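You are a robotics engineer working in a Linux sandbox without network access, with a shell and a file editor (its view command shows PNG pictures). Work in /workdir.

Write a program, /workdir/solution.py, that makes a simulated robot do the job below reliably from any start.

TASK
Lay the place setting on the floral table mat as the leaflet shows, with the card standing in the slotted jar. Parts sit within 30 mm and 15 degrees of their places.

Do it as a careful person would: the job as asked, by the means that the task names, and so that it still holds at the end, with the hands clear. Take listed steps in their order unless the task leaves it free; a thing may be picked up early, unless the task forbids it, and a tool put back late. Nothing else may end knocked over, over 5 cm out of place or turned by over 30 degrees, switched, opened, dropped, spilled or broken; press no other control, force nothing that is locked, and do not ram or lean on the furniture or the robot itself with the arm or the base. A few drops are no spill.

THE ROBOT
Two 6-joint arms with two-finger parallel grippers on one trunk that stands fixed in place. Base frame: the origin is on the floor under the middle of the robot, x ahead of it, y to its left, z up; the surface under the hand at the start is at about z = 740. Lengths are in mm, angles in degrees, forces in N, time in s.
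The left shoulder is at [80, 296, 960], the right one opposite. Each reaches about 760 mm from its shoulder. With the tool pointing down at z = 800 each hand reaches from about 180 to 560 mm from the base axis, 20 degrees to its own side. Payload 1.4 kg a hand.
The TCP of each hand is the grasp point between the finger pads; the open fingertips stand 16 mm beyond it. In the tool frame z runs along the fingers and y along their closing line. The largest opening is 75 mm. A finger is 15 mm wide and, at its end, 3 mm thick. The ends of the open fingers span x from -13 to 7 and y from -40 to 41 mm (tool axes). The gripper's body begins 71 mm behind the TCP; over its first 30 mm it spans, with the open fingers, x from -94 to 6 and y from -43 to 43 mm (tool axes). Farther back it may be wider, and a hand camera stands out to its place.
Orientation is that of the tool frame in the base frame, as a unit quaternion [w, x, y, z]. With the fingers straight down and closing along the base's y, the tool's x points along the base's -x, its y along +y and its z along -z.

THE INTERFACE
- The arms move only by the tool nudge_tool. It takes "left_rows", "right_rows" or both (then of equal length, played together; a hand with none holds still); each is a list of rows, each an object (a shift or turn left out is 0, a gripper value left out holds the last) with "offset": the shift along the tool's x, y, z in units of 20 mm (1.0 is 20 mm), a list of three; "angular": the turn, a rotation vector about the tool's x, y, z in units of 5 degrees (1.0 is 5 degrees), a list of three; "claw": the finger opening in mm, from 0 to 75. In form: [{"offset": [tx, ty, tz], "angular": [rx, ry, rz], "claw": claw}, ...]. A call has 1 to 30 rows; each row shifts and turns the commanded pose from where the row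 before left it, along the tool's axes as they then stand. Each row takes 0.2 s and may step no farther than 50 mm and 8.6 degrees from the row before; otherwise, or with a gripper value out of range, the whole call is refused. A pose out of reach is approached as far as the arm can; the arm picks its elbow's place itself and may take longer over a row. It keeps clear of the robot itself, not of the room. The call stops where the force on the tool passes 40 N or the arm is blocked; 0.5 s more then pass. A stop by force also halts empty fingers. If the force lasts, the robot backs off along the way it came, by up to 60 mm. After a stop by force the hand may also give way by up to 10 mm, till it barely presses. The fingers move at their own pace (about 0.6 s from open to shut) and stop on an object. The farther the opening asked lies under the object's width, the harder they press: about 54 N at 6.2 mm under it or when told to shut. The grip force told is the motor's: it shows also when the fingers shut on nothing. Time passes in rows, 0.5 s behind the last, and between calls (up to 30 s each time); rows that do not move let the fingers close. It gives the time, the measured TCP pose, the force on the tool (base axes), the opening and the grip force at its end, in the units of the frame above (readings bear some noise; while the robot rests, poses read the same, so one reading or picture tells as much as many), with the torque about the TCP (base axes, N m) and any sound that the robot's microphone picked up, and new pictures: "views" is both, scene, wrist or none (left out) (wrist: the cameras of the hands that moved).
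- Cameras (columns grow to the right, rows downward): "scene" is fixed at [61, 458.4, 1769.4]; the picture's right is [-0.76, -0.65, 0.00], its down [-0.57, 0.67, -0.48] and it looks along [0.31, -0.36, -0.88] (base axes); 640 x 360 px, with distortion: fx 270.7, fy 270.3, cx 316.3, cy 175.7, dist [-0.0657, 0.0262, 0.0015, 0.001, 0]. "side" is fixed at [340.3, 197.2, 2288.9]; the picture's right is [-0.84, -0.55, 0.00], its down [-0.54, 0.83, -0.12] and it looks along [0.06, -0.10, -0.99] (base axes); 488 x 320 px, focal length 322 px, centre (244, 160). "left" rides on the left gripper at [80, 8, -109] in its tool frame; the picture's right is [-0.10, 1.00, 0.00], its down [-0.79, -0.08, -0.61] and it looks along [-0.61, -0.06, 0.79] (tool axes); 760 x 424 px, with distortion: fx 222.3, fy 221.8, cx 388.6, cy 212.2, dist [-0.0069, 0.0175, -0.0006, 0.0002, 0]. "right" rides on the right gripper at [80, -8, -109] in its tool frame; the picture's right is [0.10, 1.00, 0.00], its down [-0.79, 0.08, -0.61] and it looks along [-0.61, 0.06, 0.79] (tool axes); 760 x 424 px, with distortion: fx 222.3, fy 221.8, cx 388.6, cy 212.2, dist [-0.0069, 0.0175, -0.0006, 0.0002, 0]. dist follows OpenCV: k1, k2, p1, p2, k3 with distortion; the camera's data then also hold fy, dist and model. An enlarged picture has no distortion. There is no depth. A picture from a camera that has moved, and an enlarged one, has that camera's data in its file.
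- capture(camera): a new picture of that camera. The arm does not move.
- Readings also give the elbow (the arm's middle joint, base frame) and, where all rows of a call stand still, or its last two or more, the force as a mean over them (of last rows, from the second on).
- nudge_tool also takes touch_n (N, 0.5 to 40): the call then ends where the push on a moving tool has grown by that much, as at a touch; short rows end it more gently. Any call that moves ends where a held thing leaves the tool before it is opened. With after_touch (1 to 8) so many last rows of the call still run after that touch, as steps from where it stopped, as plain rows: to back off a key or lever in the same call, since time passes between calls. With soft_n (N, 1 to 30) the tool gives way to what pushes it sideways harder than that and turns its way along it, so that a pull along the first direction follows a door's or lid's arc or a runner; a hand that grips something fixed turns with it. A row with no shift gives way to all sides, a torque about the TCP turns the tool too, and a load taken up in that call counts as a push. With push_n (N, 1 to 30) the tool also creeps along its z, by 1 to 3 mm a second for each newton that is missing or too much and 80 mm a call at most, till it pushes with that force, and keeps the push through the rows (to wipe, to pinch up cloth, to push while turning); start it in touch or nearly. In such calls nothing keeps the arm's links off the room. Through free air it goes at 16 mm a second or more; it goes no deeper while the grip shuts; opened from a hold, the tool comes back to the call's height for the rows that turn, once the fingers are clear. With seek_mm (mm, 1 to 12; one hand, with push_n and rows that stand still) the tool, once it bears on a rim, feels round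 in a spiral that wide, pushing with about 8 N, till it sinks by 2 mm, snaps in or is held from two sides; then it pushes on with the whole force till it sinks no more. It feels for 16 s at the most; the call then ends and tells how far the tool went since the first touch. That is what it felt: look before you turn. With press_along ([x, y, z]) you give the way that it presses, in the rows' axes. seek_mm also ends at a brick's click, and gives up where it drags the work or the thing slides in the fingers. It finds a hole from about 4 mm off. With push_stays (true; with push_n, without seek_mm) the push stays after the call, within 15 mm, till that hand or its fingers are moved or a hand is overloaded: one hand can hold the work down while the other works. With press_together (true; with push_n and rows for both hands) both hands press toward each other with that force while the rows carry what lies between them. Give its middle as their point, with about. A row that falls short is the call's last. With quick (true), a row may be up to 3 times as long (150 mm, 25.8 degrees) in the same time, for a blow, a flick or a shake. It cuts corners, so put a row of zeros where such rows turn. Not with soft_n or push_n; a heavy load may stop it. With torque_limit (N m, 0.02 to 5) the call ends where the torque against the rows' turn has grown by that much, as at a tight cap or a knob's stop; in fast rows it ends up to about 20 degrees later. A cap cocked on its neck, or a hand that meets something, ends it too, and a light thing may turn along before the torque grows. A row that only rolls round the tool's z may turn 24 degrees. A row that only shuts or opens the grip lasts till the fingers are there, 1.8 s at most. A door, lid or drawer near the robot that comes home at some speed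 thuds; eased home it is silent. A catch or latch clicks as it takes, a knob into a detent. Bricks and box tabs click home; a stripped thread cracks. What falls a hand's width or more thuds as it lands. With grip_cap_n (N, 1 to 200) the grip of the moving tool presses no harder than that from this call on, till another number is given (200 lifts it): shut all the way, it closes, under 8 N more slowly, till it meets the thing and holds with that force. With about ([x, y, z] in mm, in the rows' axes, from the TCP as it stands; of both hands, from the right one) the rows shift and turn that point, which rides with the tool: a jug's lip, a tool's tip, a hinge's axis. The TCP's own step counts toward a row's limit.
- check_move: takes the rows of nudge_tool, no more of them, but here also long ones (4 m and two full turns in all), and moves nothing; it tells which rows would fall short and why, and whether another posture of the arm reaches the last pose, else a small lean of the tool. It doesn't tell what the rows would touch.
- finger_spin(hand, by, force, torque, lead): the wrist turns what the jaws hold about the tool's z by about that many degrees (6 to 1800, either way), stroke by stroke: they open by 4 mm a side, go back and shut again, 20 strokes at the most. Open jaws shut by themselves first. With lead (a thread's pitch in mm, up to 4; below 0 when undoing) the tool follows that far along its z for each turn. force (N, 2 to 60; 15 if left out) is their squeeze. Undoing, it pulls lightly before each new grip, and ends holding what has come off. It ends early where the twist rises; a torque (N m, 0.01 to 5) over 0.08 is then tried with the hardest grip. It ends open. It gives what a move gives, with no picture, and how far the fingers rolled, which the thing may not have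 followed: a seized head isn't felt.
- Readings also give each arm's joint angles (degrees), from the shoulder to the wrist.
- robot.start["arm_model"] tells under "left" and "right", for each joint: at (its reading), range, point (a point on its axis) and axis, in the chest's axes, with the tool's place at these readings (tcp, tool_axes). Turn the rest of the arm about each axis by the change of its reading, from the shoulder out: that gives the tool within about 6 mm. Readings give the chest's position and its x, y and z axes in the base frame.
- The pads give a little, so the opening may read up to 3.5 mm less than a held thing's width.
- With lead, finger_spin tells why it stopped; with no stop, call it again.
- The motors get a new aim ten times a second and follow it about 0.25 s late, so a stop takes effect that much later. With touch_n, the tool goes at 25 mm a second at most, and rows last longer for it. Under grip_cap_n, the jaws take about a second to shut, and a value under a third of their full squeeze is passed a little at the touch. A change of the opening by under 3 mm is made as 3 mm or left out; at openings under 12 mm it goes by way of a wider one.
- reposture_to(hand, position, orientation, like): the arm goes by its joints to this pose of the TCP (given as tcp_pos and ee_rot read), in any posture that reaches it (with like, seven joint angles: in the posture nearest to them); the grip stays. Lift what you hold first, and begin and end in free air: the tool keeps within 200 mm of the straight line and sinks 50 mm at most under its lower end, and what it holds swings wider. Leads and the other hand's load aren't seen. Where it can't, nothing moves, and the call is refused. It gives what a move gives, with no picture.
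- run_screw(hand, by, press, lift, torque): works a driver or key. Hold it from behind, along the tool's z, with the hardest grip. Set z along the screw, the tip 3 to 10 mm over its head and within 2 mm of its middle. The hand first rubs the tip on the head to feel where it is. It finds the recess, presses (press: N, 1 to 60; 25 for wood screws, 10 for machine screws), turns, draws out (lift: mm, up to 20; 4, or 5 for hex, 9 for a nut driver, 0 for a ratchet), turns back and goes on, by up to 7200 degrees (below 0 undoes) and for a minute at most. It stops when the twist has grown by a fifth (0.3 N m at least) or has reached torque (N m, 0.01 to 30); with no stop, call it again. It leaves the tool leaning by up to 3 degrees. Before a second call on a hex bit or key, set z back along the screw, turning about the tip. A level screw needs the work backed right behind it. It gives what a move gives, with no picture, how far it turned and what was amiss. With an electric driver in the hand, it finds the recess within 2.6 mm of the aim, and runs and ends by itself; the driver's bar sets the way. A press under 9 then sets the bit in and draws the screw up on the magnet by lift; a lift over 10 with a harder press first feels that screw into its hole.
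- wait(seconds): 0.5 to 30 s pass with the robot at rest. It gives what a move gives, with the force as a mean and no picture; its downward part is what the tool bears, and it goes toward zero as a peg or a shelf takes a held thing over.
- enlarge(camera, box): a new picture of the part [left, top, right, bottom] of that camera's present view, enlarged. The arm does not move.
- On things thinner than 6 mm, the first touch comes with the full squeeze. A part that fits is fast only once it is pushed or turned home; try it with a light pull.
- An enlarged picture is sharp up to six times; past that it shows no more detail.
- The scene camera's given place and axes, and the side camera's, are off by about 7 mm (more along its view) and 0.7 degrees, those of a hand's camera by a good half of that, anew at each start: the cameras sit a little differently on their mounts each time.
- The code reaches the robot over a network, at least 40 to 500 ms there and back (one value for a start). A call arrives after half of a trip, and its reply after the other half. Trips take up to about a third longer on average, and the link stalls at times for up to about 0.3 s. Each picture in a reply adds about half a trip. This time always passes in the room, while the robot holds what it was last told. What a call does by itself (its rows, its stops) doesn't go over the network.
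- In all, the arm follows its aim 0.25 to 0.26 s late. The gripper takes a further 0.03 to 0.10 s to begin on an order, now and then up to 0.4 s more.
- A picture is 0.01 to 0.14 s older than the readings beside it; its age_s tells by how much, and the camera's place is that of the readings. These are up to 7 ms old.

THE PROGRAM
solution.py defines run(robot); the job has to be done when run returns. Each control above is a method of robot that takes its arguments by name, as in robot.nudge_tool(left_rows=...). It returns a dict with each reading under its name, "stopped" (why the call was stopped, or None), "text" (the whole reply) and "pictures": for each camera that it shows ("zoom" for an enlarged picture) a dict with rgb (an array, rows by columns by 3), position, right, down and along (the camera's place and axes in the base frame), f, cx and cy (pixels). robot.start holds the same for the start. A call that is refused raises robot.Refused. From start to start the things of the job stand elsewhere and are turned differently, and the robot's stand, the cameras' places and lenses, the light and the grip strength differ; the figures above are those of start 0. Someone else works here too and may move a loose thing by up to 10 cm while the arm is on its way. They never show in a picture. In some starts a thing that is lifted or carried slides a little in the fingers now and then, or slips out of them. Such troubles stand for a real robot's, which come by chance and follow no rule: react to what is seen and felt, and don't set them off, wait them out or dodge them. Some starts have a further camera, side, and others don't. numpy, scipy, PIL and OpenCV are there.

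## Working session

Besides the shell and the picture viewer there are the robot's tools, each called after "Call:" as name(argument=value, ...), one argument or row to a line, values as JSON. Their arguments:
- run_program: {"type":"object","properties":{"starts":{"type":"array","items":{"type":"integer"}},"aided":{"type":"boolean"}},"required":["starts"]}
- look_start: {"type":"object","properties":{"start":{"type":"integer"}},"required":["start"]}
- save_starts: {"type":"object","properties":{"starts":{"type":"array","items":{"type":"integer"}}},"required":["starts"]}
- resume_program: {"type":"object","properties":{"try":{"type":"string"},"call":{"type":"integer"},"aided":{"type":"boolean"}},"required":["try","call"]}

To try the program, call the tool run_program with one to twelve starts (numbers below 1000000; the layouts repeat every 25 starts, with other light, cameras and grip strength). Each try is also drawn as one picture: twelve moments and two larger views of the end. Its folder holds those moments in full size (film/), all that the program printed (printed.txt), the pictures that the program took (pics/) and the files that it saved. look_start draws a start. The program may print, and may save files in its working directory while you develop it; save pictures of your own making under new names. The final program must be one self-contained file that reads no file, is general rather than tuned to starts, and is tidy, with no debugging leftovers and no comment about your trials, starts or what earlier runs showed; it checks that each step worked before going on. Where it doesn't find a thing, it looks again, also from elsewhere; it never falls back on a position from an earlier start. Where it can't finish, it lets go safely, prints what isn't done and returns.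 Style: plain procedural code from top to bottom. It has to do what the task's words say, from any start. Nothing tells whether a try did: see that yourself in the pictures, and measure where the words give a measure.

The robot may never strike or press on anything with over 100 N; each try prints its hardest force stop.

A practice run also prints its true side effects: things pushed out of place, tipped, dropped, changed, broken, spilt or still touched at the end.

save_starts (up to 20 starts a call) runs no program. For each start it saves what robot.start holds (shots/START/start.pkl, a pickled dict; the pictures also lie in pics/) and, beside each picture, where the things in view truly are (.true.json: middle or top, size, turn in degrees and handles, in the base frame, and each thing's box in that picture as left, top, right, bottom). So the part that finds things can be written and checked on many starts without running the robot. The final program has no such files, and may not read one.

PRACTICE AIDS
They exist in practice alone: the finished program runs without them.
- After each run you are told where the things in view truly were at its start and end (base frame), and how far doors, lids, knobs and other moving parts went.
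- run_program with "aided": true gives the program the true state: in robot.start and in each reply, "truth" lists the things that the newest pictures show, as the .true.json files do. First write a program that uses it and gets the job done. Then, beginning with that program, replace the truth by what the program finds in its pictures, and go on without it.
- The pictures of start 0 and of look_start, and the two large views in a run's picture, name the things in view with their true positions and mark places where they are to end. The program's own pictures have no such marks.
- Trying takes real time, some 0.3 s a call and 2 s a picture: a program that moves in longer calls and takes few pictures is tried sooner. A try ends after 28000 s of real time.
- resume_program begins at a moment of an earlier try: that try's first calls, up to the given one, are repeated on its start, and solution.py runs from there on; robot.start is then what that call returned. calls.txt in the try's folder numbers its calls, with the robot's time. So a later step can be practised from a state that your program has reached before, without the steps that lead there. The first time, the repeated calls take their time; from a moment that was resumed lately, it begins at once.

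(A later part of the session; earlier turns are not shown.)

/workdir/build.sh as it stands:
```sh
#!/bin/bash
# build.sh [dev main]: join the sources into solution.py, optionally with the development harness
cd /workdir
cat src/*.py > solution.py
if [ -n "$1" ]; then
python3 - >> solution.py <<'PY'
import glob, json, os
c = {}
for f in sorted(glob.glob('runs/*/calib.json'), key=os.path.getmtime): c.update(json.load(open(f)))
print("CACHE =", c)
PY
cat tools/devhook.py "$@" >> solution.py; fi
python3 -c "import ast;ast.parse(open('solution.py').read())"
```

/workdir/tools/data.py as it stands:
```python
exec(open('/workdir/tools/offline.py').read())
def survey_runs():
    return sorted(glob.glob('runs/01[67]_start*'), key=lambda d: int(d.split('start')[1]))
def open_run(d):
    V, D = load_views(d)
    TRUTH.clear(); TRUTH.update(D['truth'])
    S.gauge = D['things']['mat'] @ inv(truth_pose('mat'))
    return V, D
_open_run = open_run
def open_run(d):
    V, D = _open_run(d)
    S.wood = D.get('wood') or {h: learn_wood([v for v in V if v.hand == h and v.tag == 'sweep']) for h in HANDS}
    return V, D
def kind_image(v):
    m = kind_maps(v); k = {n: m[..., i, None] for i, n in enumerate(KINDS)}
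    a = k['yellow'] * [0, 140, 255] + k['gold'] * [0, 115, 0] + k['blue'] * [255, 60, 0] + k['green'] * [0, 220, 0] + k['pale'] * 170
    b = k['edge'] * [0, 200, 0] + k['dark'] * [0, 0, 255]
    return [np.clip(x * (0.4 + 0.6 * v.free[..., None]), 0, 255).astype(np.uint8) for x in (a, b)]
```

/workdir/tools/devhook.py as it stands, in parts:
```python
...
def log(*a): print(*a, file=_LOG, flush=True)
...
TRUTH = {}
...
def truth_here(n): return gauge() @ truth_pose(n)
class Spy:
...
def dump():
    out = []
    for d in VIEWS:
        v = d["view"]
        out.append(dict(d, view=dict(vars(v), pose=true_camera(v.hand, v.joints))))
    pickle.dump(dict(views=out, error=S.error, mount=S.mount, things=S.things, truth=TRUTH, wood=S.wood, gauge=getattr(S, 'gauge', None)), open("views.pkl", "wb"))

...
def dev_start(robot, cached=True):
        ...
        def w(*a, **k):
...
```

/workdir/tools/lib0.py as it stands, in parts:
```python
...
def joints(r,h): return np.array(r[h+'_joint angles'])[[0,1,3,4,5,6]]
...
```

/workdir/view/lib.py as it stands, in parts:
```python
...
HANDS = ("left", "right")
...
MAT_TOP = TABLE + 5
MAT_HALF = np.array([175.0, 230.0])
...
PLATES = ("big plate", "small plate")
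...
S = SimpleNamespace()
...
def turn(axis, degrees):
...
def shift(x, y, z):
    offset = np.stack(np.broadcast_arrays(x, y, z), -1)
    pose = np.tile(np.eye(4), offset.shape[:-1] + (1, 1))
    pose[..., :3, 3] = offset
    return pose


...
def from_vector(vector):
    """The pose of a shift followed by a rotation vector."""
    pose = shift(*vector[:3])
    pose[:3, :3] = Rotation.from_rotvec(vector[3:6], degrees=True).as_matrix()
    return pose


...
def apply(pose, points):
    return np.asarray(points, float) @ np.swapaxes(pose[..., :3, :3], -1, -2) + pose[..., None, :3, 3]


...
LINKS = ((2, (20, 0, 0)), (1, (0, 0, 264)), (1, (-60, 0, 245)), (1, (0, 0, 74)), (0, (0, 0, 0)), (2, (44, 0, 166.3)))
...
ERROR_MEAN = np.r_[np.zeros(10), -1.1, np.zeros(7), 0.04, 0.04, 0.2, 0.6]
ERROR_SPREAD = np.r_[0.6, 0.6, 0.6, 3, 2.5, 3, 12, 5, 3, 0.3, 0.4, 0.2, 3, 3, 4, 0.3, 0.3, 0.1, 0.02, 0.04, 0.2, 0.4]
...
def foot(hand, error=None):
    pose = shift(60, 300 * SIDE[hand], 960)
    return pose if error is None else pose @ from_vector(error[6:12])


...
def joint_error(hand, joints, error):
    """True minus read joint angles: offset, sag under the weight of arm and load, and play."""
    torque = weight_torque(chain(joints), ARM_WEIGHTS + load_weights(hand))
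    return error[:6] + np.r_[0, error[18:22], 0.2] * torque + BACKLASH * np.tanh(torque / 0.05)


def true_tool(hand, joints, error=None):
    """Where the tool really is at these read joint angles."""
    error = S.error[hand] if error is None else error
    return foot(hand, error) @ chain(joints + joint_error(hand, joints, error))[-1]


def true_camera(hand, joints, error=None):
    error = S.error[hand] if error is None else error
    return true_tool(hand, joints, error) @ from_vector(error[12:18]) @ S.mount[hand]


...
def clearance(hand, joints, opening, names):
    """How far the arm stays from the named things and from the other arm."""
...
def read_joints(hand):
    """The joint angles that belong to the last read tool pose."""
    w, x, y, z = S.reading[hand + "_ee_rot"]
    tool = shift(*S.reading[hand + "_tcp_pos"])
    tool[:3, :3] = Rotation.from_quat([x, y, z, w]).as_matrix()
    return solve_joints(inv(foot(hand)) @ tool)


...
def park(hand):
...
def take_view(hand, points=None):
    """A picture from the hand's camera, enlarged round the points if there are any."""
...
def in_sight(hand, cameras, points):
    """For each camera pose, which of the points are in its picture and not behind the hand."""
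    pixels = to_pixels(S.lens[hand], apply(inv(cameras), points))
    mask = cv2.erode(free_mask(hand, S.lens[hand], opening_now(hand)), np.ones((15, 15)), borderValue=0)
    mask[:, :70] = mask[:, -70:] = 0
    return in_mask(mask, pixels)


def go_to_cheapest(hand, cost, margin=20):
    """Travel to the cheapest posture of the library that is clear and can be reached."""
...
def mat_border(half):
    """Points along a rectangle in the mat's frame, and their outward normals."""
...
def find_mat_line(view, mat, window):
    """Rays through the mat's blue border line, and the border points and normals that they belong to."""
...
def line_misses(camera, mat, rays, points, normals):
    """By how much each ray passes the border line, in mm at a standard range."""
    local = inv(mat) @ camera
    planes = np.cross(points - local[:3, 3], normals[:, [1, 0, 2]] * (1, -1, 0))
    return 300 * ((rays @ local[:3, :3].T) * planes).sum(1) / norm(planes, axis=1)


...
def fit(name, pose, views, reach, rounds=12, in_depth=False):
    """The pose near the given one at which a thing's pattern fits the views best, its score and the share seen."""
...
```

```bash
cd /workdir; cat > /tmp/b.py <<'E'
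exec(open('/workdir/tools/offline.py').read())
np.set_printoptions(precision=2)
data=pickle.load(open('/tmp/cal.pkl','rb')); S.load=None
def cam(hand,J,e,ex,kind):
    q=J+joint_error(hand,J,e)
    if kind=='gain': q=q+ex[:6]*(J-[0,20,90,50,0,0])/50
    if kind=='sin': q=q+ex[:6]*np.sin(np.radians(2*J))+ex[6:12]*np.cos(np.radians(2*J))
    F=foot(hand,e)
    for i,(axis,length) in enumerate(LINKS):
        F=F@turn(axis,q[:,i])@shift(*length)
        if kind=='links' and i in (1,2,3,4): F=F@shift(*(3*ex[3*(i-1):3*i]))
        if kind=='twist' and i in (1,2,3,4): F=F@from_vector(np.r_[0,0,0,ex[3*(i-1):3*i]])
    return F@from_vector(e[12:18])@S.mount[hand]
for d,hand,e0,mount,m,W in data:
    S.mount={hand:mount}; J=np.array([w[0] for w in W])
    for kind in ('none','gain','sin','links','twist'):
        def misses(x):
            C=cam(hand,J,x[:22],x[22:34],kind); mat=m@turn(2,x[34])
            return np.concatenate([line_misses(c,mat,*w[1]) for c,w in zip(C,W)])
        def res(x):
            r=misses(x); return np.r_[0.4*r/(1+(r/2)**2)**.35,(x[:22]-ERROR_MEAN)/ERROR_SPREAD,x[22:34]/2,x[34]]
        o=least_squares(res,np.r_[e0,np.zeros(13)],max_nfev=12,x_scale=np.r_[ERROR_SPREAD,np.ones(13)])
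        print(d,kind,'cost %.0f med %.2f'%(o.cost,np.median(np.abs(misses(o.x)))),o.x[3:6],o.x[22:34] if kind!='none' else o.x[6:22])
E
python3 /tmp/b.py 2>&1 | cut -c1-190
```

```text
020_start41 none cost 25 med 0.39 [-6.61  0.58  0.77] [-12.74   0.73   2.42   0.34  -1.08  -0.02  -1.17   2.69   0.22   0.38  -0.09  -0.     0.05   0.05   0.22   0.35]
020_start41 gain cost 20 med 0.30 [-5.74  0.83  0.78] [-0.24  0.63  0.33 -0.06 -0.37  0.03  0.    0.    0.    0.    0.    0.  ]
020_start41 sin cost 14 med 0.17 [-6.21  0.55  0.78] [-0.08  0.08 -0.08  0.64  0.1  -0.06 -0.05  0.35  0.04 -0.27  0.38 -0.13]
020_start41 links cost 22 med 0.33 [-6.02  0.46  0.68] [ 0.99 -0.14  0.67  0.78 -0.14  0.72  0.65 -0.14 -0.93  0.65  0.25  0.28]
020_start41 twist cost 18 med 0.23 [-4.37  0.19  0.42] [-0.29  0.43  0.36 -0.37 -1.94  0.03  0.12 -0.6   0.26  0.12  0.34  0.19]
020_start43 none cost 41 med 0.46 [-4.45  2.64  0.93] [-19.08  -0.32   2.63   0.16  -1.76   0.02   6.42  -2.8   -8.17   0.04  -0.01   0.     0.03   0.02  -0.17   0.56]
020_start43 gain cost 32 med 0.35 [-4.32  2.57  0.99] [-0.13 -0.03  0.5   0.34 -0.52 -0.03  0.    0.    0.    0.    0.    0.  ]
020_start43 sin cost 25 med 0.33 [-4.27  2.7   1.29] [-0.25  0.17 -0.21  0.12 -0.18 -0.67 -0.34 -0.09  0.28 -0.19 -0.41  0.2 ]
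020_start43 links cost 27 med 0.38 [-3.85  2.33  1.08] [ 2.12 -0.21  1.26  1.1  -0.21  0.73  0.88 -0.21  1.02  0.88 -0.69 -2.01]
020_start43 twist cost 32 med 0.38 [-3.16  1.2   0.67] [ 0.2  -0.06 -0.04  0.09 -1.41  0.18  0.77 -0.37 -0.51  0.77  0.34  0.3 ]
018_start23 none cost 10 med 0.23 [ 2.47 -0.71 -1.76] [ 4.68  1.74 -1.42  0.27 -1.21  0.02  0.11  0.78 -0.35  0.15 -0.26 -0.    0.04  0.05  0.21  0.61]
018_start23 gain cost 9 med 0.19 [ 2.52 -0.78 -1.84] [ 0.04 -0.12 -0.15 -0.18 -0.24 -0.02  0.    0.    0.    0.    0.    0.  ]
018_start23 sin cost 8 med 0.15 [ 2.33 -0.76 -1.83] [-0.   -0.12  0.07 -0.05 -0.18  0.08 -0.01 -0.17  0.04 -0.01  0.09 -0.1 ]
018_start23 links cost 8 med 0.18 [ 2.62 -0.77 -1.82] [ 0.53 -0.14 -0.38  0.09 -0.14  0.52  0.18 -0.14  0.27  0.18  0.41 -0.33]
018_start23 twist cost 8 med 0.19 [ 1.61 -0.27 -1.11] [ 0.2   0.01  0.21 -0.03  0.71 -0.02 -0.17  0.18 -0.17 -0.17  0.03 -0.49]
016_start22 none cost 37 med 0.41 [ 5.67 -0.62  3.2 ] [ 5.23 -1.84 -3.43  0.54 -0.75 -0.02  3.86 -0.31 -1.53 -0.13 -0.07  0.    0.02  0.03  0.12  0.49]
016_start22 gain cost 29 med 0.37 [ 5.7  -0.42  3.17] [-0.23 -0.53 -0.01 -0.01 -0.53 -0.07  0.    0.    0.    0.    0.    0.  ]
016_start22 sin cost 20 med 0.29 [ 5.67 -0.56  2.86] [-0.47 -0.26 -0.15 -0.52 -0.25  0.15 -0.03  0.28  0.02 -0.23  0.43 -0.53]
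016_start22 links cost 30 med 0.37 [ 5.12 -0.71  3.08] [ 1.02 -0.03  0.87 -0.49 -0.03 -0.25  1.12 -0.03  1.06  1.12 -0.24 -0.37]
016_start22 twist cost 20 med 0.28 [ 3.39 -0.39  2.19] [-0.53 -0.05 -0.14 -0.38  1.51 -0.03 -0.25  0.18  0.45 -0.25  0.6   0.97]
020_start44 none cost 30 med 0.40 [-5.57  1.01  2.57] [-13.97   0.78   0.42  -0.46  -0.91   0.05  -1.51  -0.2    0.57   0.32   0.07   0.     0.03   0.02  -0.38   0.82]
020_start44 gain cost 23 med 0.29 [-5.72  0.78  2.53] [-0.32 -0.15 -0.02 -0.02 -0.7   0.03  0.    0.    0.    0.    0.    0.  ]
020_start44 sin cost 21 med 0.30 [-5.88  1.04  2.85] [-0.16 -0.01  0.01  0.5  -0.44  0.28 -0.06 -0.34  0.24 -0.21 -0.29  0.31]
020_start44 links cost 22 med 0.31 [-5.68  1.06  2.6 ] [-0.09 -0.21  0.06 -0.13 -0.21 -0.82  0.34 -0.21  2.65  0.34  0.97 -0.22]
020_start44 twist cost 18 med 0.30 [-3.37  0.61  1.73] [ 0.23 -0.26  0.61  0.03 -1.5   0.41  0.39 -1.3  -0.35  0.39  0.4   0.77]
020_start27 none cost 12 med 0.19 [0.7  0.52 0.88] [-1.44 -0.11  0.03  0.05 -1.09 -0.   -1.34 -1.22 -2.18 -0.16 -0.38  0.    0.03  0.04  0.27  0.69]
020_start27 gain cost 11 med 0.16 [0.85 0.54 0.9 ] [-0.13 -0.26 -0.02 -0.08 -0.08  0.01  0.    0.    0.    0.    0.    0.  ]
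020_start27 sin cost 10 med 0.15 [0.85 0.54 1.17] [-0.12 -0.15 -0.   -0.03 -0.02  0.07 -0.05 -0.02 -0.04  0.05  0.03  0.28]
020_start27 links cost 11 med 0.18 [0.84 0.54 0.9 ] [-0.17  0.09  0.29  0.18  0.09  0.02 -0.19  0.09  0.06 -0.19 -0.1  -0.44]
020_start27 twist cost 11 med 0.18 [-0.01  0.21  0.55] [-0.07  0.28 -0.06  0.03 -0.   -0.02  0.14  0.56  0.11  0.14  0.04  0.24]
017_start7 none cost 8 med 0.22 [-1.63  0.2  -0.53] [ 4.53  1.52  0.22  0.01 -1.16  0.02  1.93  0.06  0.1   0.13  0.12 -0.    0.03  0.04  0.18  0.3 ]
017_start7 gain cost 7 med 0.17 [-1.75  0.21 -0.55] [-0.08 -0.2   0.05  0.1   0.08 -0.03  0.    0.    0.    0.    0.    0.  ]
017_start7 sin cost 6 med 0.17 [-1.73  0.27 -0.39] [-0.13 -0.18 -0.04  0.01  0.1  -0.02  0.01 -0.1   0.08 -0.08  0.02  0.07]
017_start7 links cost 6 med 0.17 [-1.29  0.22 -0.53] [ 0.62  0.09  0.53  0.35  0.09  0.57  0.12  0.09  0.17  0.12 -0.08  0.03]
017_start7 twist cost 6 med 0.16 [-1.23  0.02 -0.49] [-0.28  0.24  0.01 -0.11 -0.55 -0.09  0.01 -0.01  0.44  0.01 -0.03 -0.22]
017_start13 none cost 12 med 0.27 [ 0.03 -0.98  0.84] [ 4.38 -0.36  0.07  0.03 -1.35  0.    2.51 -1.58 -1.09  0.08 -0.09  0.    0.02  0.05  0.15  0.35]
017_start13 gain cost 11 med 0.26 [ 0.11 -1.04  0.74] [-0.1  -0.06  0.14  0.12  0.01  0.03  0.    0.    0.    0.    0.    0.  ]
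017_start13 sin cost 8 med 0.20 [ 0.33 -0.97  0.74] [ 0.02 -0.12 -0.06 -0.21  0.25 -0.1  -0.13  0.09  0.03  0.17  0.02 -0.04]
017_start13 links cost 11 med 0.27 [ 0.5  -0.93  0.75] [ 0.13 -0.08  0.49  0.66 -0.08  0.65  0.   -0.08  0.14  0.    0.44 -0.25]
017_start13 twist cost 11 med 0.28 [-0.42 -0.37  0.57] [ 0.16  0.38 -0.05  0.05 -0.19 -0.04 -0.24  0.52  0.   -0.24  0.2   0.25]
```

```bash
cd /workdir; cat > /tmp/b.py <<'E'
exec(open('/workdir/tools/offline.py').read())
np.set_printoptions(precision=2)
for s in (22,13,7,0,2,1):
    r=pickle.load(open(f'shots/{s}/start.pkl','rb')); S.reading=r
    for h in HANDS:
        j=np.array(r[h+'_joint angles']); q=np.array([-j[0] if h=='left' else j[0],j[1],j[3],j[4],90-j[5] if h=='left' else j[5]-90,j[6]])
        print(s,h,read_joints(h),j,np.array(r['arm_model'][h]['tcp'])+r['chest position']-r[h+'_tcp_pos'])
print(r['arm_model']['left'])
E
python3 /tmp/b.py 2>&1 | cut -c1-900
```

```text
22 left [-10.91   6.57  95.31  77.63   0.14 -10.91] [10.9  6.6  0.  95.4 77.6 89.9 10.9] [ 0.   0.2 -0.2]
22 right [43.92 16.81 81.57 81.22 -0.25 43.92] [43.9 16.8  0.  81.6 81.3 89.7 43.9] [-0.2  0.   0. ]
13 left [-19.61  18.68  89.26  72.24  -0.18 -19.5 ] [19.6 18.7  0.  89.2 72.3 90.2 19.5] [0.1 0.3 0. ]
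13 right [-0.21 24.75 81.27 74.1   0.23 -0.21] [-0.2 24.7  0.  81.3 74.1 90.2 -0.2] [-0.1  0.3  0. ]
7 left [-9.14  4.33 91.34 84.38  0.36 -9.02] [ 9.1  4.3  0.  91.3 84.4 89.6  9. ] [0.1 0.1 0. ]
7 right [ 0.26  4.64 91.36 85.14 -0.23 -0.2 ] [ 0.2  4.7  0.  91.3 85.2 89.7 -0.3] [ 0.4 -0.   0.1]
0 left [-11.82   7.65  91.51  80.89  -0.22 -11.93] [11.8  7.7  0.  91.5 80.9 90.2 11.9] [-0.1 -0.4 -0.2]
0 right [ 0.12  4.13 95.47 80.51  0.23 -0.22] [ 0.1  4.1  0.  95.5 80.5 90.2 -0.1] [-0.2 -0.2 -0.2]
2 left [11.45 11.22 98.63 70.2  -0.36 11.91] [-11.5  11.2   0.   98.7  70.2  90.3 -11.9] [-0.3  0.   0. ]
2 right [ 0.38 24.75 81.05 74.21  0.23 -0.2 ] [ 0.4 24.8  0.  81.  74.3 90.2 -0.2] [-0.1  0.3  0. ]
1 left [ -7.94   2.55 108.2   69.08  -0.37  -7.82] [  7.9   2.6   0.  108.2  69.   90.3   7.8] [ 0.2  0.3 -0.2]
1 right [34.66 22.1  84.56 73.51  0.44 34.43] [34.6 22.1  0.  84.6 73.5 90.3 34.4] [0.  0.1 0. ]
{'at': [7.86, 2.58, 0.0, 108.22, 69.01, 90.3, 7.8], 'range': [[-148.0, 173.0], [-88.0, 118.0], [0.0, 0.0], [2.0, 175.0], [-88.0, 88.0], [2.0, 178.0], [-118.0, 118.0]], 'point': [[60.0, 300.0, -40.9], [79.8, 297.2, 0.0], [79.8, 297.2, 0.0], [91.6, 295.6, 263.7], [339.6, 261.4, 232.9], [378.9, 256.0, 159.0], [340.0, 261.5, 123.6]], 'axis': [[0.0, 0.0, -1.0], [0.1368, 0.9906, 0.0], [0.0, 0.0, 0.0], [0.1368, 0.9906, 0.0], [0.1368, 0.9906, 0.0], [0.9906, -0.1368, 0.0035], [-0.0042, -0.0047, 1.0]], 'slides': [False, False, False, False, False, False, False], 'tcp': [296.5, 262.2, -7.6], 'tool_axes': [[-1.0, 0.001, -0.0042], [0.001, 1.0, 0.0047], [0.0042, 0.0047, -1.0]]}
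```

```bash
cd /workdir; cat > tools/main_cal2.py <<'E'
@guarded
def run(robot):
    dev_start(robot)
    hand = max(HANDS, key=lambda h: abs(S.error[h][3]))
    postures = S.library[hand]; cameras = true_camera(hand, postures)
    border = apply(S.things["mat"], mat_border(MAT_HALF)[0][::4])
    share = in_sight(hand, cameras, border).mean(-1)
    steepness = (cameras[:, 2, 3] - MAT_TOP) / norm(cameras[:, :3, 3] - S.things["mat"][:3, 3], axis=1)
    ok = (share > 0.5) & (steepness > 0.45)
    ok[ok] = clearance(hand, postures[ok], 75, S.things) > 20
    used = [S.aim[hand]]; out = []
    for _ in range(45):
        novelty = np.min([norm((postures - old) * [1.5, 1.3, 1, 1.2, 1.2, 0.6], axis=1) for old in used], axis=0)
        if go_to_cheapest(hand, np.where(ok, -novelty, np.inf)):
            used.append(S.aim[hand]); v = take_view(hand)
            out.append((v.joints, find_mat_line(v, S.things["mat"], 10), S.slack[hand]))
    pickle.dump((hand, S.error[hand], S.mount[hand], S.things["mat"], out), open("cal.pkl", "wb"))
    park(hand)
E
./build.sh tools/main_cal2.py
```

```text
(no output)
```

Call:
run_program(
  starts=[41,43,44,22,27],
  aided=true,
)

```text
start 41: the program ran to its end; ended at 236 s after 99 calls; force stops 0; side effects: none; picture: runs/021_start41/film.png
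truly, at the start (base frame, mm): blue-rimmed plate middle [286.0, 332.0, 780.0], turned -89.0 degrees; small lattice plate middle [289.0, -397.0, 780.0], turned -99.0 degrees; blue floral bowl middle [527.0, -450.0, 774.0], turned 131.0 degrees; bamboo fork middle [482.0, 346.0, 764.0], turned -15.0 degrees; bamboo spoon middle [700.0, 288.0, 746.0], turned -171.0 degrees; green glass middle [465.0, -600.0, 790.0], turned -106.0 degrees; slotted jar middle [619.0, 511.0, 761.0], turned -129.0 degrees; green-edged card middle [614.0, 244.0, 774.0], turned -88.0 degrees; plate riser middle [289.0, -397.0, 755.0], turned -99.0 degrees; cutlery rest middle [516.0, 378.0, 749.0], turned -92.0 degrees; card block middle [614.0, 244.0, 750.0], turned -88.0 degrees; floral table mat middle [366.0, -50.0, 742.0], turned -90.0 degrees; place setting leaflet middle [698.0, -50.0, 873.0], turned -81.0 degrees
truly, at the end (base frame, mm): blue-rimmed plate middle [286.0, 332.0, 780.0], turned -89.0 degrees; small lattice plate middle [289.0, -397.0, 780.0], turned -99.0 degrees; blue floral bowl middle [527.0, -450.0, 774.0], turned 131.0 degrees; bamboo fork middle [482.0, 346.0, 764.0], turned -15.0 degrees; bamboo spoon middle [700.0, 288.0, 746.0], turned -171.0 degrees; green glass middle [465.0, -600.0, 790.0], turned -106.0 degrees; slotted jar middle [619.0, 511.0, 761.0], turned -129.0 degrees; green-edged card middle [614.0, 244.0, 774.0], turned -88.0 degrees; cutlery rest middle [516.0, 378.0, 749.0], turned -92.0 degrees; floral table mat middle [366.0, -50.0, 742.0], turned -90.0 degrees

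start 43: the program ran to its end; ended at 231 s after 99 calls; force stops 0; side effects: none; picture: runs/021_start43/film.png
truly, at the start (base frame, mm): blue-rimmed plate middle [325.0, 352.0, 780.0], turned -103.0 degrees; small lattice plate middle [271.0, -479.0, 780.0], turned -122.0 degrees; blue floral bowl middle [535.0, -430.0, 774.0], turned -169.0 degrees; bamboo fork middle [534.0, 382.0, 764.0], turned 177.0 degrees; bamboo spoon middle [588.0, 380.0, 764.0], turned 177.0 degrees; green glass middle [474.0, -619.0, 790.0], turned 150.0 degrees; slotted jar middle [741.0, 327.0, 761.0], turned 118.0 degrees; green-edged card middle [571.0, 217.0, 774.0], turned -94.0 degrees; floral table mat middle [366.0, -100.0, 742.0], turned -90.0 degrees; card block middle [571.0, 217.0, 750.0], turned -94.0 degrees; cutlery rest middle [561.0, 378.0, 749.0], turned -93.0 degrees; place setting leaflet middle [675.0, -91.0, 873.0], turned -86.0 degrees
truly, at the end (base frame, mm): blue-rimmed plate middle [325.0, 352.0, 780.0], turned -103.0 degrees; small lattice plate middle [271.0, -479.0, 780.0], turned -122.0 degrees; blue floral bowl middle [535.0, -430.0, 774.0], turned -169.0 degrees; bamboo fork middle [534.0, 382.0, 764.0], turned 177.0 degrees; bamboo spoon middle [588.0, 380.0, 764.0], turned 177.0 degrees; green glass middle [474.0, -619.0, 790.0], turned 150.0 degrees; slotted jar middle [741.0, 327.0, 761.0], turned 118.0 degrees; green-edged card middle [571.0, 217.0, 774.0], turned -94.0 degrees; cutlery rest middle [561.0, 378.0, 749.0], turned -93.0 degrees; floral table mat middle [366.0, -100.0, 742.0], turned -90.0 degrees; card block middle [571.0, 217.0, 750.0], turned -94.0 degrees

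start 44: the program ran to its end; ended at 251 s after 102 calls; force stops 0; side effects: none; picture: runs/021_start44/film.png
truly, at the start (base frame, mm): blue-rimmed plate middle [281.0, 351.0, 780.0], turned -88.0 degrees; small lattice plate middle [243.0, -392.0, 780.0], turned -84.0 degrees; blue floral bowl middle [516.0, -313.0, 774.0], turned 47.0 degrees; bamboo fork middle [517.0, 492.0, 746.0], turned -18.0 degrees; bamboo spoon middle [672.0, 408.0, 749.0], turned -93.0 degrees; green glass middle [460.0, -505.0, 790.0], turned 113.0 degrees; slotted jar middle [523.0, 286.0, 761.0], turned -69.0 degrees; green-edged card middle [657.0, 286.0, 774.0], turned -93.0 degrees; plate riser middle [281.0, 351.0, 755.0], turned -88.0 degrees; floral table mat middle [366.0, 0.0, 742.0], turned -90.0 degrees; cutlery rest middle [571.0, 461.0, 749.0], turned -109.0 degrees; card block middle [657.0, 286.0, 750.0], turned -93.0 degrees
truly, at the end (base frame, mm): blue-rimmed plate middle [281.0, 351.0, 780.0], turned -88.0 degrees; small lattice plate middle [243.0, -392.0, 780.0], turned -84.0 degrees; blue floral bowl middle [516.0, -313.0, 774.0], turned 47.0 degrees; bamboo fork middle [517.0, 492.0, 746.0], turned -18.0 degrees; bamboo spoon middle [672.0, 408.0, 749.0], turned -93.0 degrees; green glass middle [460.0, -505.0, 790.0], turned 113.0 degrees; slotted jar middle [523.0, 286.0, 761.0], turned -69.0 degrees; green-edged card middle [657.0, 286.0, 774.0], turned -93.0 degrees; cutlery rest middle [571.0, 461.0, 749.0], turned -109.0 degrees

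start 22: the program ran to its end; ended at 232 s after 101 calls; force stops 0; side effects: none; picture: runs/021_start22/film.png
truly, at the start (base frame, mm): blue-rimmed plate middle [301.0, 375.0, 780.0], turned -97.0 degrees; small lattice plate middle [291.0, -425.0, 780.0], turned -98.0 degrees; blue floral bowl middle [576.0, -366.0, 774.0], turned -178.0 degrees; bamboo fork middle [782.0, 326.0, 746.0], turned -61.0 degrees; bamboo spoon middle [569.0, 373.0, 764.0], turned 176.0 degrees; green glass middle [636.0, -517.0, 790.0], turned 128.0 degrees; slotted jar middle [578.0, 230.0, 761.0], turned -74.0 degrees; green-edged card middle [675.0, 308.0, 774.0], turned -122.0 degrees; floral table mat middle [416.0, -50.0, 742.0], turned -90.0 degrees; cutlery rest middle [542.0, 371.0, 749.0], turned -94.0 degrees; plate riser middle [291.0, -425.0, 755.0], turned -98.0 degrees; card block middle [675.0, 308.0, 750.0], turned -122.0 degrees
truly, at the end (base frame, mm): blue-rimmed plate middle [301.0, 375.0, 780.0], turned -97.0 degrees; small lattice plate middle [291.0, -425.0, 780.0], turned -98.0 degrees; blue floral bowl middle [576.0, -366.0, 774.0], turned -178.0 degrees; bamboo fork middle [782.0, 326.0, 746.0], turned -61.0 degrees; bamboo spoon middle [569.0, 373.0, 764.0], turned 176.0 degrees; green glass middle [636.0, -517.0, 790.0], turned 128.0 degrees; slotted jar middle [578.0, 230.0, 761.0], turned -74.0 degrees; green-edged card middle [675.0, 308.0, 774.0], turned -122.0 degrees; plate riser middle [291.0, -425.0, 755.0], turned -98.0 degrees; cutlery rest middle [542.0, 371.0, 749.0], turned -94.0 degrees

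start 27: the program ran to its end; ended at 272 s after 100 calls; force stops 0; side effects: none; picture: runs/021_start27/film.png
truly, at the start (base frame, mm): blue-rimmed plate middle [266.0, 363.0, 780.0], turned -87.0 degrees; small lattice plate middle [310.0, -322.0, 780.0], turned -72.0 degrees; blue floral bowl middle [588.0, -337.0, 774.0], turned -107.0 degrees; bamboo fork middle [522.0, 501.0, 764.0], turned 180.0 degrees; bamboo spoon middle [642.0, 466.0, 746.0], turned -175.0 degrees; green glass middle [498.0, -540.0, 790.0], turned -154.0 degrees; slotted jar middle [485.0, 354.0, 761.0], turned -58.0 degrees; green-edged card middle [571.0, 299.0, 774.0], turned -97.0 degrees; plate riser middle [310.0, -322.0, 755.0], turned -72.0 degrees; floral table mat middle [366.0, 0.0, 742.0], turned -90.0 degrees; cutlery rest middle [549.0, 498.0, 749.0], turned -90.0 degrees; place setting leaflet middle [698.0, 16.0, 873.0], turned -87.0 degrees
truly, at the end (base frame, mm): blue-rimmed plate middle [266.0, 363.0, 780.0], turned -87.0 degrees; small lattice plate middle [310.0, -322.0, 780.0], turned -72.0 degrees; blue floral bowl middle [588.0, -337.0, 774.0], turned -107.0 degrees; bamboo fork middle [522.0, 501.0, 764.0], turned 180.0 degrees; bamboo spoon middle [642.0, 466.0, 746.0], turned -175.0 degrees; green glass middle [498.0, -540.0, 790.0], turned -154.0 degrees; slotted jar middle [485.0, 354.0, 761.0], turned -58.0 degrees; green-edged card middle [571.0, 299.0, 774.0], turned -97.0 degrees; plate riser middle [310.0, -322.0, 755.0], turned -72.0 degrees; cutlery rest middle [549.0, 498.0, 749.0], turned -90.0 degrees; card block middle [571.0, 299.0, 750.0], turned -97.0 degrees
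```

```bash
cd /workdir; cat > /tmp/b.py <<'E'
exec(open('/workdir/tools/offline.py').read())
np.set_printoptions(precision=2)
S.load=None
def cam(hand,J,e,ex,kind,SL):
    q=J+joint_error(hand,J,e)
    if kind=='gain': q=q+ex[:6]*(J-[0,20,90,50,0,0])/50
    if kind.startswith('sin'): k=float(kind[3:]); q=q+ex[:6]*np.sin(np.radians(k*J))+ex[6:12]*np.cos(np.radians(k*J))
    if kind=='slack': q=q+ex[:6]*np.sign(SL)
    F=foot(hand,e)
    for i,(axis,length) in enumerate(LINKS):
        F=F@turn(axis,q[:,i])@shift(*length)
        if kind=='links' and i in (1,2,3,4): F=F@shift(*(3*ex[3*(i-1):3*i]))
        if kind=='twist' and i in (1,2,3,4): F=F@from_vector(np.r_[0,0,0,ex[3*(i-1):3*i]])
    return F@from_vector(e[12:18])@S.mount[hand]
for s in (41,43,44,22,27):
    hand,e0,mount,m,W=pickle.load(open(f'runs/021_start{s}/cal.pkl','rb')); W=[w for w in W if len(w[1][0])>15]
    S.mount={hand:mount}; J=np.array([w[0] for w in W]); SL=np.array([w[2] for w in W])
    print(s,hand,len(W),'before',np.percentile([np.median(np.abs(line_misses(true_camera(hand,w[0],e0),m,*w[1]))) for w in W],[50,90,100]), J.min(0).round(),J.max(0).round())
    for kind in ('none','gain','sin1','sin2','sin3','links','twist','slack'):
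        def misses(x):
            C=cam(hand,J,x[:22],x[22:34],kind,SL); mat=m@turn(2,x[34])
            return np.concatenate([line_misses(c,mat,*w[1]) for c,w in zip(C,W)])
        def res(x):
            r=misses(x); return np.r_[0.4*r/(1+(r/2)**2)**.35,(x[:22]-ERROR_MEAN)/ERROR_SPREAD/2,x[22:34]/3,x[34]]
        o=least_squares(res,np.r_[e0,np.zeros(13)],max_nfev=8,x_scale=np.r_[ERROR_SPREAD,np.ones(13)])
        print('  ',kind,'cost %.0f med %.2f'%(o.cost,np.median(np.abs(misses(o.x)))),o.x[:6],o.x[22:34] if kind!='none' else o.x[6:22],flush=True)
E
python3 /tmp/b.py 2>&1 | cut -c1-200
```

```text
41 left 45 before [1.04 2.24 2.79] [ -83.  -25.   34.   -9.  -59. -111.] [ 68.  45. 134.  85.  60. 112.]
   none cost 161 med 0.57 [-0.07 -0.27 -0.39 -5.85  0.63  0.94] [-9.42  0.4   2.04  0.31 -0.7  -0.01 -1.06  2.48  0.45  0.15 -0.14 -0.    0.04  0.11  0.07  0.47]
   gain cost 148 med 0.53 [-0.11  0.08 -1.45 -5.04  0.7   0.91] [-0.2   0.03  0.12 -0.18 -0.03 -0.03  0.    0.    0.    0.    0.    0.  ]
   sin1 cost 138 med 0.48 [-0.05  0.38 -0.99 -5.18  0.39  0.91] [-0.2  -0.15 -0.57 -0.08 -0.05 -0.07 -0.1  -0.24 -0.07  0.19  0.38 -0.08]
   sin2 cost 143 med 0.52 [-0.07  0.02 -1.12 -5.18  0.59  0.93] [-0.02  0.07 -0.1   0.02 -0.04 -0.03 -0.06 -0.13  0.16  0.06  0.14  0.08]
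   sin3 cost 135 med 0.49 [-0.07 -0.1  -0.94 -5.33  0.65  0.85] [ 0.06  0.01  0.11  0.06 -0.05  0.07 -0.01 -0.04  0.04  0.03  0.09  0.19]
   links cost 156 med 0.58 [-0.07 -0.35 -0.28 -5.95  0.72  0.9 ] [-0.25 -0.05  0.44 -0.19 -0.05 -0.07 -0.15 -0.05 -0.04 -0.15  0.46  0.09]
   twist cost 150 med 0.59 [-0.18 -0.26 -0.05 -5.62  0.3   0.81] [ 0.02 -0.3   0.03 -0.08 -1.4  -0.06  0.11  0.96 -0.11  0.11  0.25  0.2 ]
   slack cost 147 med 0.54 [-0.09  0.01 -0.6  -5.99  0.63  0.89] [-0.14  0.    0.02  0.03 -0.1  -0.04  0.    0.    0.    0.    0.    0.  ]
43 right 45 before [1.   2.16 5.04] [ -83.  -26.   32.  -17.  -59. -111.] [ 82.  60. 133.  85.  57. 112.]
   none cost 112 med 0.56 [ 0.2   1.07 -0.15 -4.6   2.71  0.69] [-19.27  -1.39   0.31   0.53  -1.92   0.03   5.91  -4.03  -9.45  -0.07   0.02   0.     0.05   0.06   0.06   0.2 ]
   gain cost 109 med 0.56 [ 0.21  1.12 -0.43 -4.45  2.67  0.71] [-0.11  0.01  0.05 -0.01  0.16  0.04  0.    0.    0.    0.    0.    0.  ]
   sin1 cost 97 med 0.48 [ 0.37  0.87 -0.32 -4.15  3.06  0.71] [-0.09  0.15  0.   -0.34  0.34  0.08 -0.42  0.18 -0.08 -0.32 -0.51 -0.06]
   sin2 cost 99 med 0.47 [ 0.19  0.88 -0.04 -4.5   2.74  0.65] [ 0.05  0.01 -0.   -0.09  0.15 -0.03 -0.18  0.02 -0.01  0.04 -0.15 -0.04]
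   sin3 cost 96 med 0.45 [ 0.2   0.83  0.11 -4.68  2.72  0.73] [ 0.11 -0.05  0.   -0.02  0.01 -0.07 -0.16  0.09 -0.01  0.04 -0.09  0.03]
   links cost 107 med 0.50 [ 0.19  0.32  0.03 -4.02  2.55  0.7 ] [ 1.18 -0.15 -0.04  0.88 -0.15 -0.12 -0.07 -0.15 -0.34 -0.07  0.01 -1.67]
   twist cost 105 med 0.57 [ 0.15  1.16 -0.03 -3.37  1.58  0.6 ] [ 0.14 -0.18  0.02  0.15 -0.84  0.06  0.57 -0.39 -0.33  0.57 -0.06  0.15]
   slack cost 95 med 0.47 [ 0.2   1.14  0.12 -5.04  2.7   0.71] [-0.13 -0.05 -0.07  0.06 -0.03  0.04  0.    0.    0.    0.    0.    0.  ]
44 right 45 before [0.86 2.16 5.38] [ -81.  -25.   33.  -27.  -58. -112.] [ 84.  55. 135.  85.  56. 112.]
   none cost 124 med 0.50 [ 0.38 -0.44  0.2  -6.01  0.87  2.23] [-12.64   1.23   3.01  -0.47  -0.66   0.04  -0.82  -0.28   0.87   0.6   -0.03   0.     0.07   0.02   0.14   0.81]
   gain cost 117 med 0.48 [ 0.41 -0.13 -0.17 -5.47  0.84  2.27] [-0.13 -0.12 -0.18 -0.38 -0.46 -0.02  0.    0.    0.    0.    0.    0.  ]
   sin1 cost 105 med 0.39 [ 0.49 -0.28 -0.07 -5.24  1.3   2.28] [-0.21 -0.15 -0.14 -0.48 -0.61 -0.05 -0.17  0.23  0.25  0.27 -0.57 -0.02]
   sin2 cost 108 med 0.41 [ 0.39 -0.32  0.18 -5.78  0.92  2.27] [-0.1  -0.02  0.08 -0.   -0.28 -0.03 -0.02  0.07  0.05  0.14 -0.18  0.02]
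   sin3 cost 111 med 0.43 [ 0.38 -0.49  0.35 -6.03  0.86  2.26] [-0.   -0.08  0.01  0.05 -0.12  0.03  0.01  0.05 -0.09  0.03 -0.11 -0.01]
   links cost 122 med 0.49 [ 0.38 -0.24 -0.17 -5.88  0.78  2.25] [-0.29 -0.02 -0.14  0.31 -0.02 -0.14 -0.03 -0.02  0.43 -0.03 -0.27  0.12]
   twist cost 110 med 0.44 [ 0.38 -0.54  0.09 -5.91  0.67  1.85] [ 0.16  0.55  0.05  0.08 -1.48  0.19  0.24  0.97 -0.2   0.24  0.24  0.46]
   slack cost 116 med 0.45 [ 0.38 -0.2  -0.08 -5.84  0.86  2.28] [-0.11  0.05  0.01 -0.04 -0.07  0.    0.    0.    0.    0.    0.    0.  ]
22 left 43 before [0.84 1.69 2.79] [ -83.  -25.   35.  -32.  -57. -111.] [ 68.  52. 135.  87.  59. 111.]
   none cost 129 med 0.47 [-0.13  0.15  0.02  5.64 -0.44  3.42] [ 6.79 -1.48 -1.9   0.67 -0.47 -0.01  3.63  1.24 -1.61 -0.07  0.06  0.    0.02  0.04  0.12  0.54]
   gain cost 125 med 0.46 [-0.15  0.2  -0.19  5.9  -0.41  3.42] [-0.1  -0.28 -0.12 -0.21 -0.24 -0.01  0.    0.    0.    0.    0.    0.  ]
   sin1 cost 118 med 0.45 [-0.16 -0.09 -0.11  5.93 -0.79  3.38] [-0.16 -0.33 -0.25 -0.26 -0.4  -0.03 -0.01  0.47  0.2   0.    0.45  0.06]
   sin2 cost 118 med 0.45 [-0.15  0.11 -0.22  5.86 -0.51  3.4 ] [-0.02 -0.05  0.01 -0.07 -0.19  0.05 -0.01  0.09  0.06  0.05  0.16  0.04]
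   sin3 cost 115 med 0.44 [-0.14  0.09 -0.26  5.86 -0.44  3.4 ] [ 0.04  0.01  0.01 -0.02 -0.11  0.01  0.03 -0.    0.08  0.01  0.1  -0.06]
   links cost 126 med 0.44 [-0.13  0.19  0.16  5.55 -0.55  3.42] [ 0.11 -0.04 -0.16 -0.24 -0.04 -0.13 -0.02 -0.05 -0.46 -0.02 -0.28 -0.28]
   twist cost 125 med 0.45 [-0.18  0.13  0.02  3.88 -0.31  2.74] [-0.02  0.14  0.06 -0.01  0.97 -0.08 -0.11  0.6   0.01 -0.11  0.15  0.68]
   slack cost 110 med 0.44 [-0.13  0.35 -0.25  5.61 -0.42  3.41] [-0.15 -0.02  0.02  0.01 -0.06 -0.01  0.    0.    0.    0.    0.    0.  ]
27 right 44 before [0.48 1.09 1.51] [ -82.  -25.   34.   -1.  -60. -112.] [ 84.  58. 133.  86.  52. 112.]
   none cost 73 med 0.27 [ 0.03  0.43 -0.14  2.    1.11 -0.44] [ 1.95  0.42 -0.59 -0.35 -0.86  0.   -3.18  2.5   5.07  0.12 -0.08 -0.    0.02  0.04  0.24  0.56]
   gain cost 72 med 0.27 [ 0.03  0.18 -0.19  2.07  1.11 -0.44] [-0.01 -0.18  0.06  0.03 -0.01  0.01  0.    0.    0.    0.    0.    0.  ]
   sin1 cost 71 med 0.26 [ 0.07 -0.09 -0.06  1.92  1.17 -0.44] [-0.04 -0.05 -0.11  0.13  0.01  0.01 -0.11  0.42 -0.05  0.05 -0.09  0.01]
   sin2 cost 71 med 0.27 [ 0.02  0.15 -0.1   2.13  1.12 -0.46] [ 0.01 -0.01 -0.05  0.04  0.   -0.04 -0.05  0.09  0.03 -0.01 -0.01 -0.03]
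   sin3 cost 69 med 0.26 [ 0.02  0.3  -0.15  2.15  1.12 -0.4 ] [ 0.02  0.02  0.02  0.02 -0.01 -0.04 -0.06  0.05  0.03 -0.01  0.01 -0.09]
   links cost 68 med 0.25 [ 0.03  0.13  0.07  2.02  1.3  -0.45] [ 0.26  0.03  0.29 -0.13  0.03  0.26  0.16  0.03  0.16  0.16  0.53  0.87]
   twist cost 72 med 0.27 [ 0.02  0.48 -0.03  1.61  0.66 -0.34] [ 0.04 -0.16  0.02  0.    0.4  -0.01  0.24 -0.09  0.    0.24  0.07 -0.09]
   slack cost 64 med 0.24 [ 0.03  0.44 -0.31  2.11  1.1  -0.44] [-0.1  -0.01  0.01 -0.01 -0.   -0.02  0.    0.    0.    0.    0.    0.  ]
```

```bash
cd /workdir; cat > /tmp/b.py <<'E'
exec(open('/workdir/tools/data.py').read())
import re
for s in (41,43,27):
    d=f'runs/020_start{s}'
    V,D=open_run(d)
    L={}
    for l in open(d+'/log.txt'):
        m=re.match(r'#(\d+) t\d+ [lr] n(\d+) \[([^\]]*)\]',l)
        if m: L[int(m[1])]=np.array(m[3].split(),float)
    print(s)
    sw=[v for v in V if v.tag=='sweep'][:10]; TRUTH.update(sw[-1].truth)
    S.things={}
    for v in sw:
        e=[]
        for n in (*PLATES,'bowl','jar','rest','glass'):
            if n not in TRUTH: continue
            T=truth_here(n); f=fit(n,T,[v],6)
            if f.seen>0.6 and f.score>0.5: e.append(f"{n[:3]}{(f.pose-T)[:2,3].round().astype(int)}")
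        print(v.hand[0],v.lens.get('age_s'),(true_tool(v.hand,v.joints)[:3,3]-L[v.call-1]).round(1),v.joints.round().astype(int),' '.join(e))
E
python3 /tmp/b.py 2>&1 | cut -c1-200
```

```text
41
r 0.093 [-0.6 -0.1  0.3] [-33  32  85  76 -27  70] sma[0 2]
r 0.117 [ 0.2  0.1 -0.1] [ -9  22  96  48  16 -91] sma[0 0] bow[-2  2]
r 0.125 [0.3 0.4 0.1] [ -29   13  113   47   19 -103] gla[-1  1]
r 0.102 [-0.6  0.3  0. ] [ -2   2 106  62 -10 104] 
r 0.096 [-0.3  0.8  0.1] [-25  55  51  47 -31  91] 
l 0.113 [-1.2 -0.6 -0.2] [-14  33  99  48 -38 102] big[-1 -1] res[-2 -3]
l 0.11 [-0.1  0.5 -0.2] [   7    7  125   40   26 -101] 
l 0.125 [-1.1  0.2  0.1] [ 17  16  92  78  -2 103] big[-1  3] jar[4 2] res[0 1]
l 0.121 [-0.5 -0.4  2.2] [ -4  42  32  80 -17  94] big[-26   1]
l 0.096 [-0.1 -0.4 -0.2] [-18   9 112  68 -10 -21] big[-2 -3]
43
r 0.115 [-0.5  0.5  0.2] [   7    8  125   41   26 -101] sma[1 2] bow[3 3]
r 0.107 [-0.1  0.9 -0. ] [  -8   27  101   52   33 -107] sma[3 1] gla[3 0]
r 0.092 [-0.1 -0.8  0.4] [-12  12  96  71  -6  86] sma[3 7] bow[2 2]
r 0.088 [ 0.9 -0.9  3.9] [-32  62  34  62 -15  98] bow[0 7]
r 0.094 [-0.1  0.9 -0. ] [ -34    5  126   32   10 -109] sma[1 0] gla[5 2]
l 0.085 [-0.5 -0.9  0.3] [ -6  33  72  68 -17  82] big[-4  1] jar[ 0 -3] res[-2 -2]
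l 0.086 [-0.8  0.9 -0.1] [-14   9 120  43  19 -84] 
l 0.113 [-1.5  0.3 -0.3] [  16   43   77   47   36 -111] jar[0 1]
l 0.093 [-0.5 -0.9  0.3] [ -2  -5 123  44 -21  56] big[-3  0]
l 0.083 [-1.1 -1.1 -0. ] [-47  35  90  33 -43  82] 
27
r 0.04 [-1.1  0.2  0.2] [-40  18 105  58 -32  81] sma[ 1 -1] bow[1 1]
r 0.027 [0.  0.9 0.7] [-14  34  81  55  15 -90] gla[-1  0]
r 0.032 [-0.4  1.   0.6] [ 40  19 105  40  29 -76] 
r 0.022 [-1.4  0.4  0.1] [-22  22 100  13 -30 102] bow[-1 -2]
r 0.027 [-0.   0.5  0.6] [-16   0 120  64   8 -20] sma[-3  0]
l 0.025 [-1.   0.4  0.6] [  35   29   80   66   23 -103] big[-1  1] jar[-2  1] res[-1  1]
l 0.037 [-0.5  0.8 -0. ] [  3  15 115  48  18 -89] 
l 0.02 [-0.2 -0.6 -0.1] [ 19  41  74  73 -18  82] big[1 2] res[-1  0]
l 0.04 [-0.7  0.5 -0.4] [  19   32   81   65   35 -101] jar[-1  1]
l 0.018 [-0.6 -0.5 -0.1] [-24  24 108  53 -35  52] big[2 0] jar[2 0] res[0 0]
```

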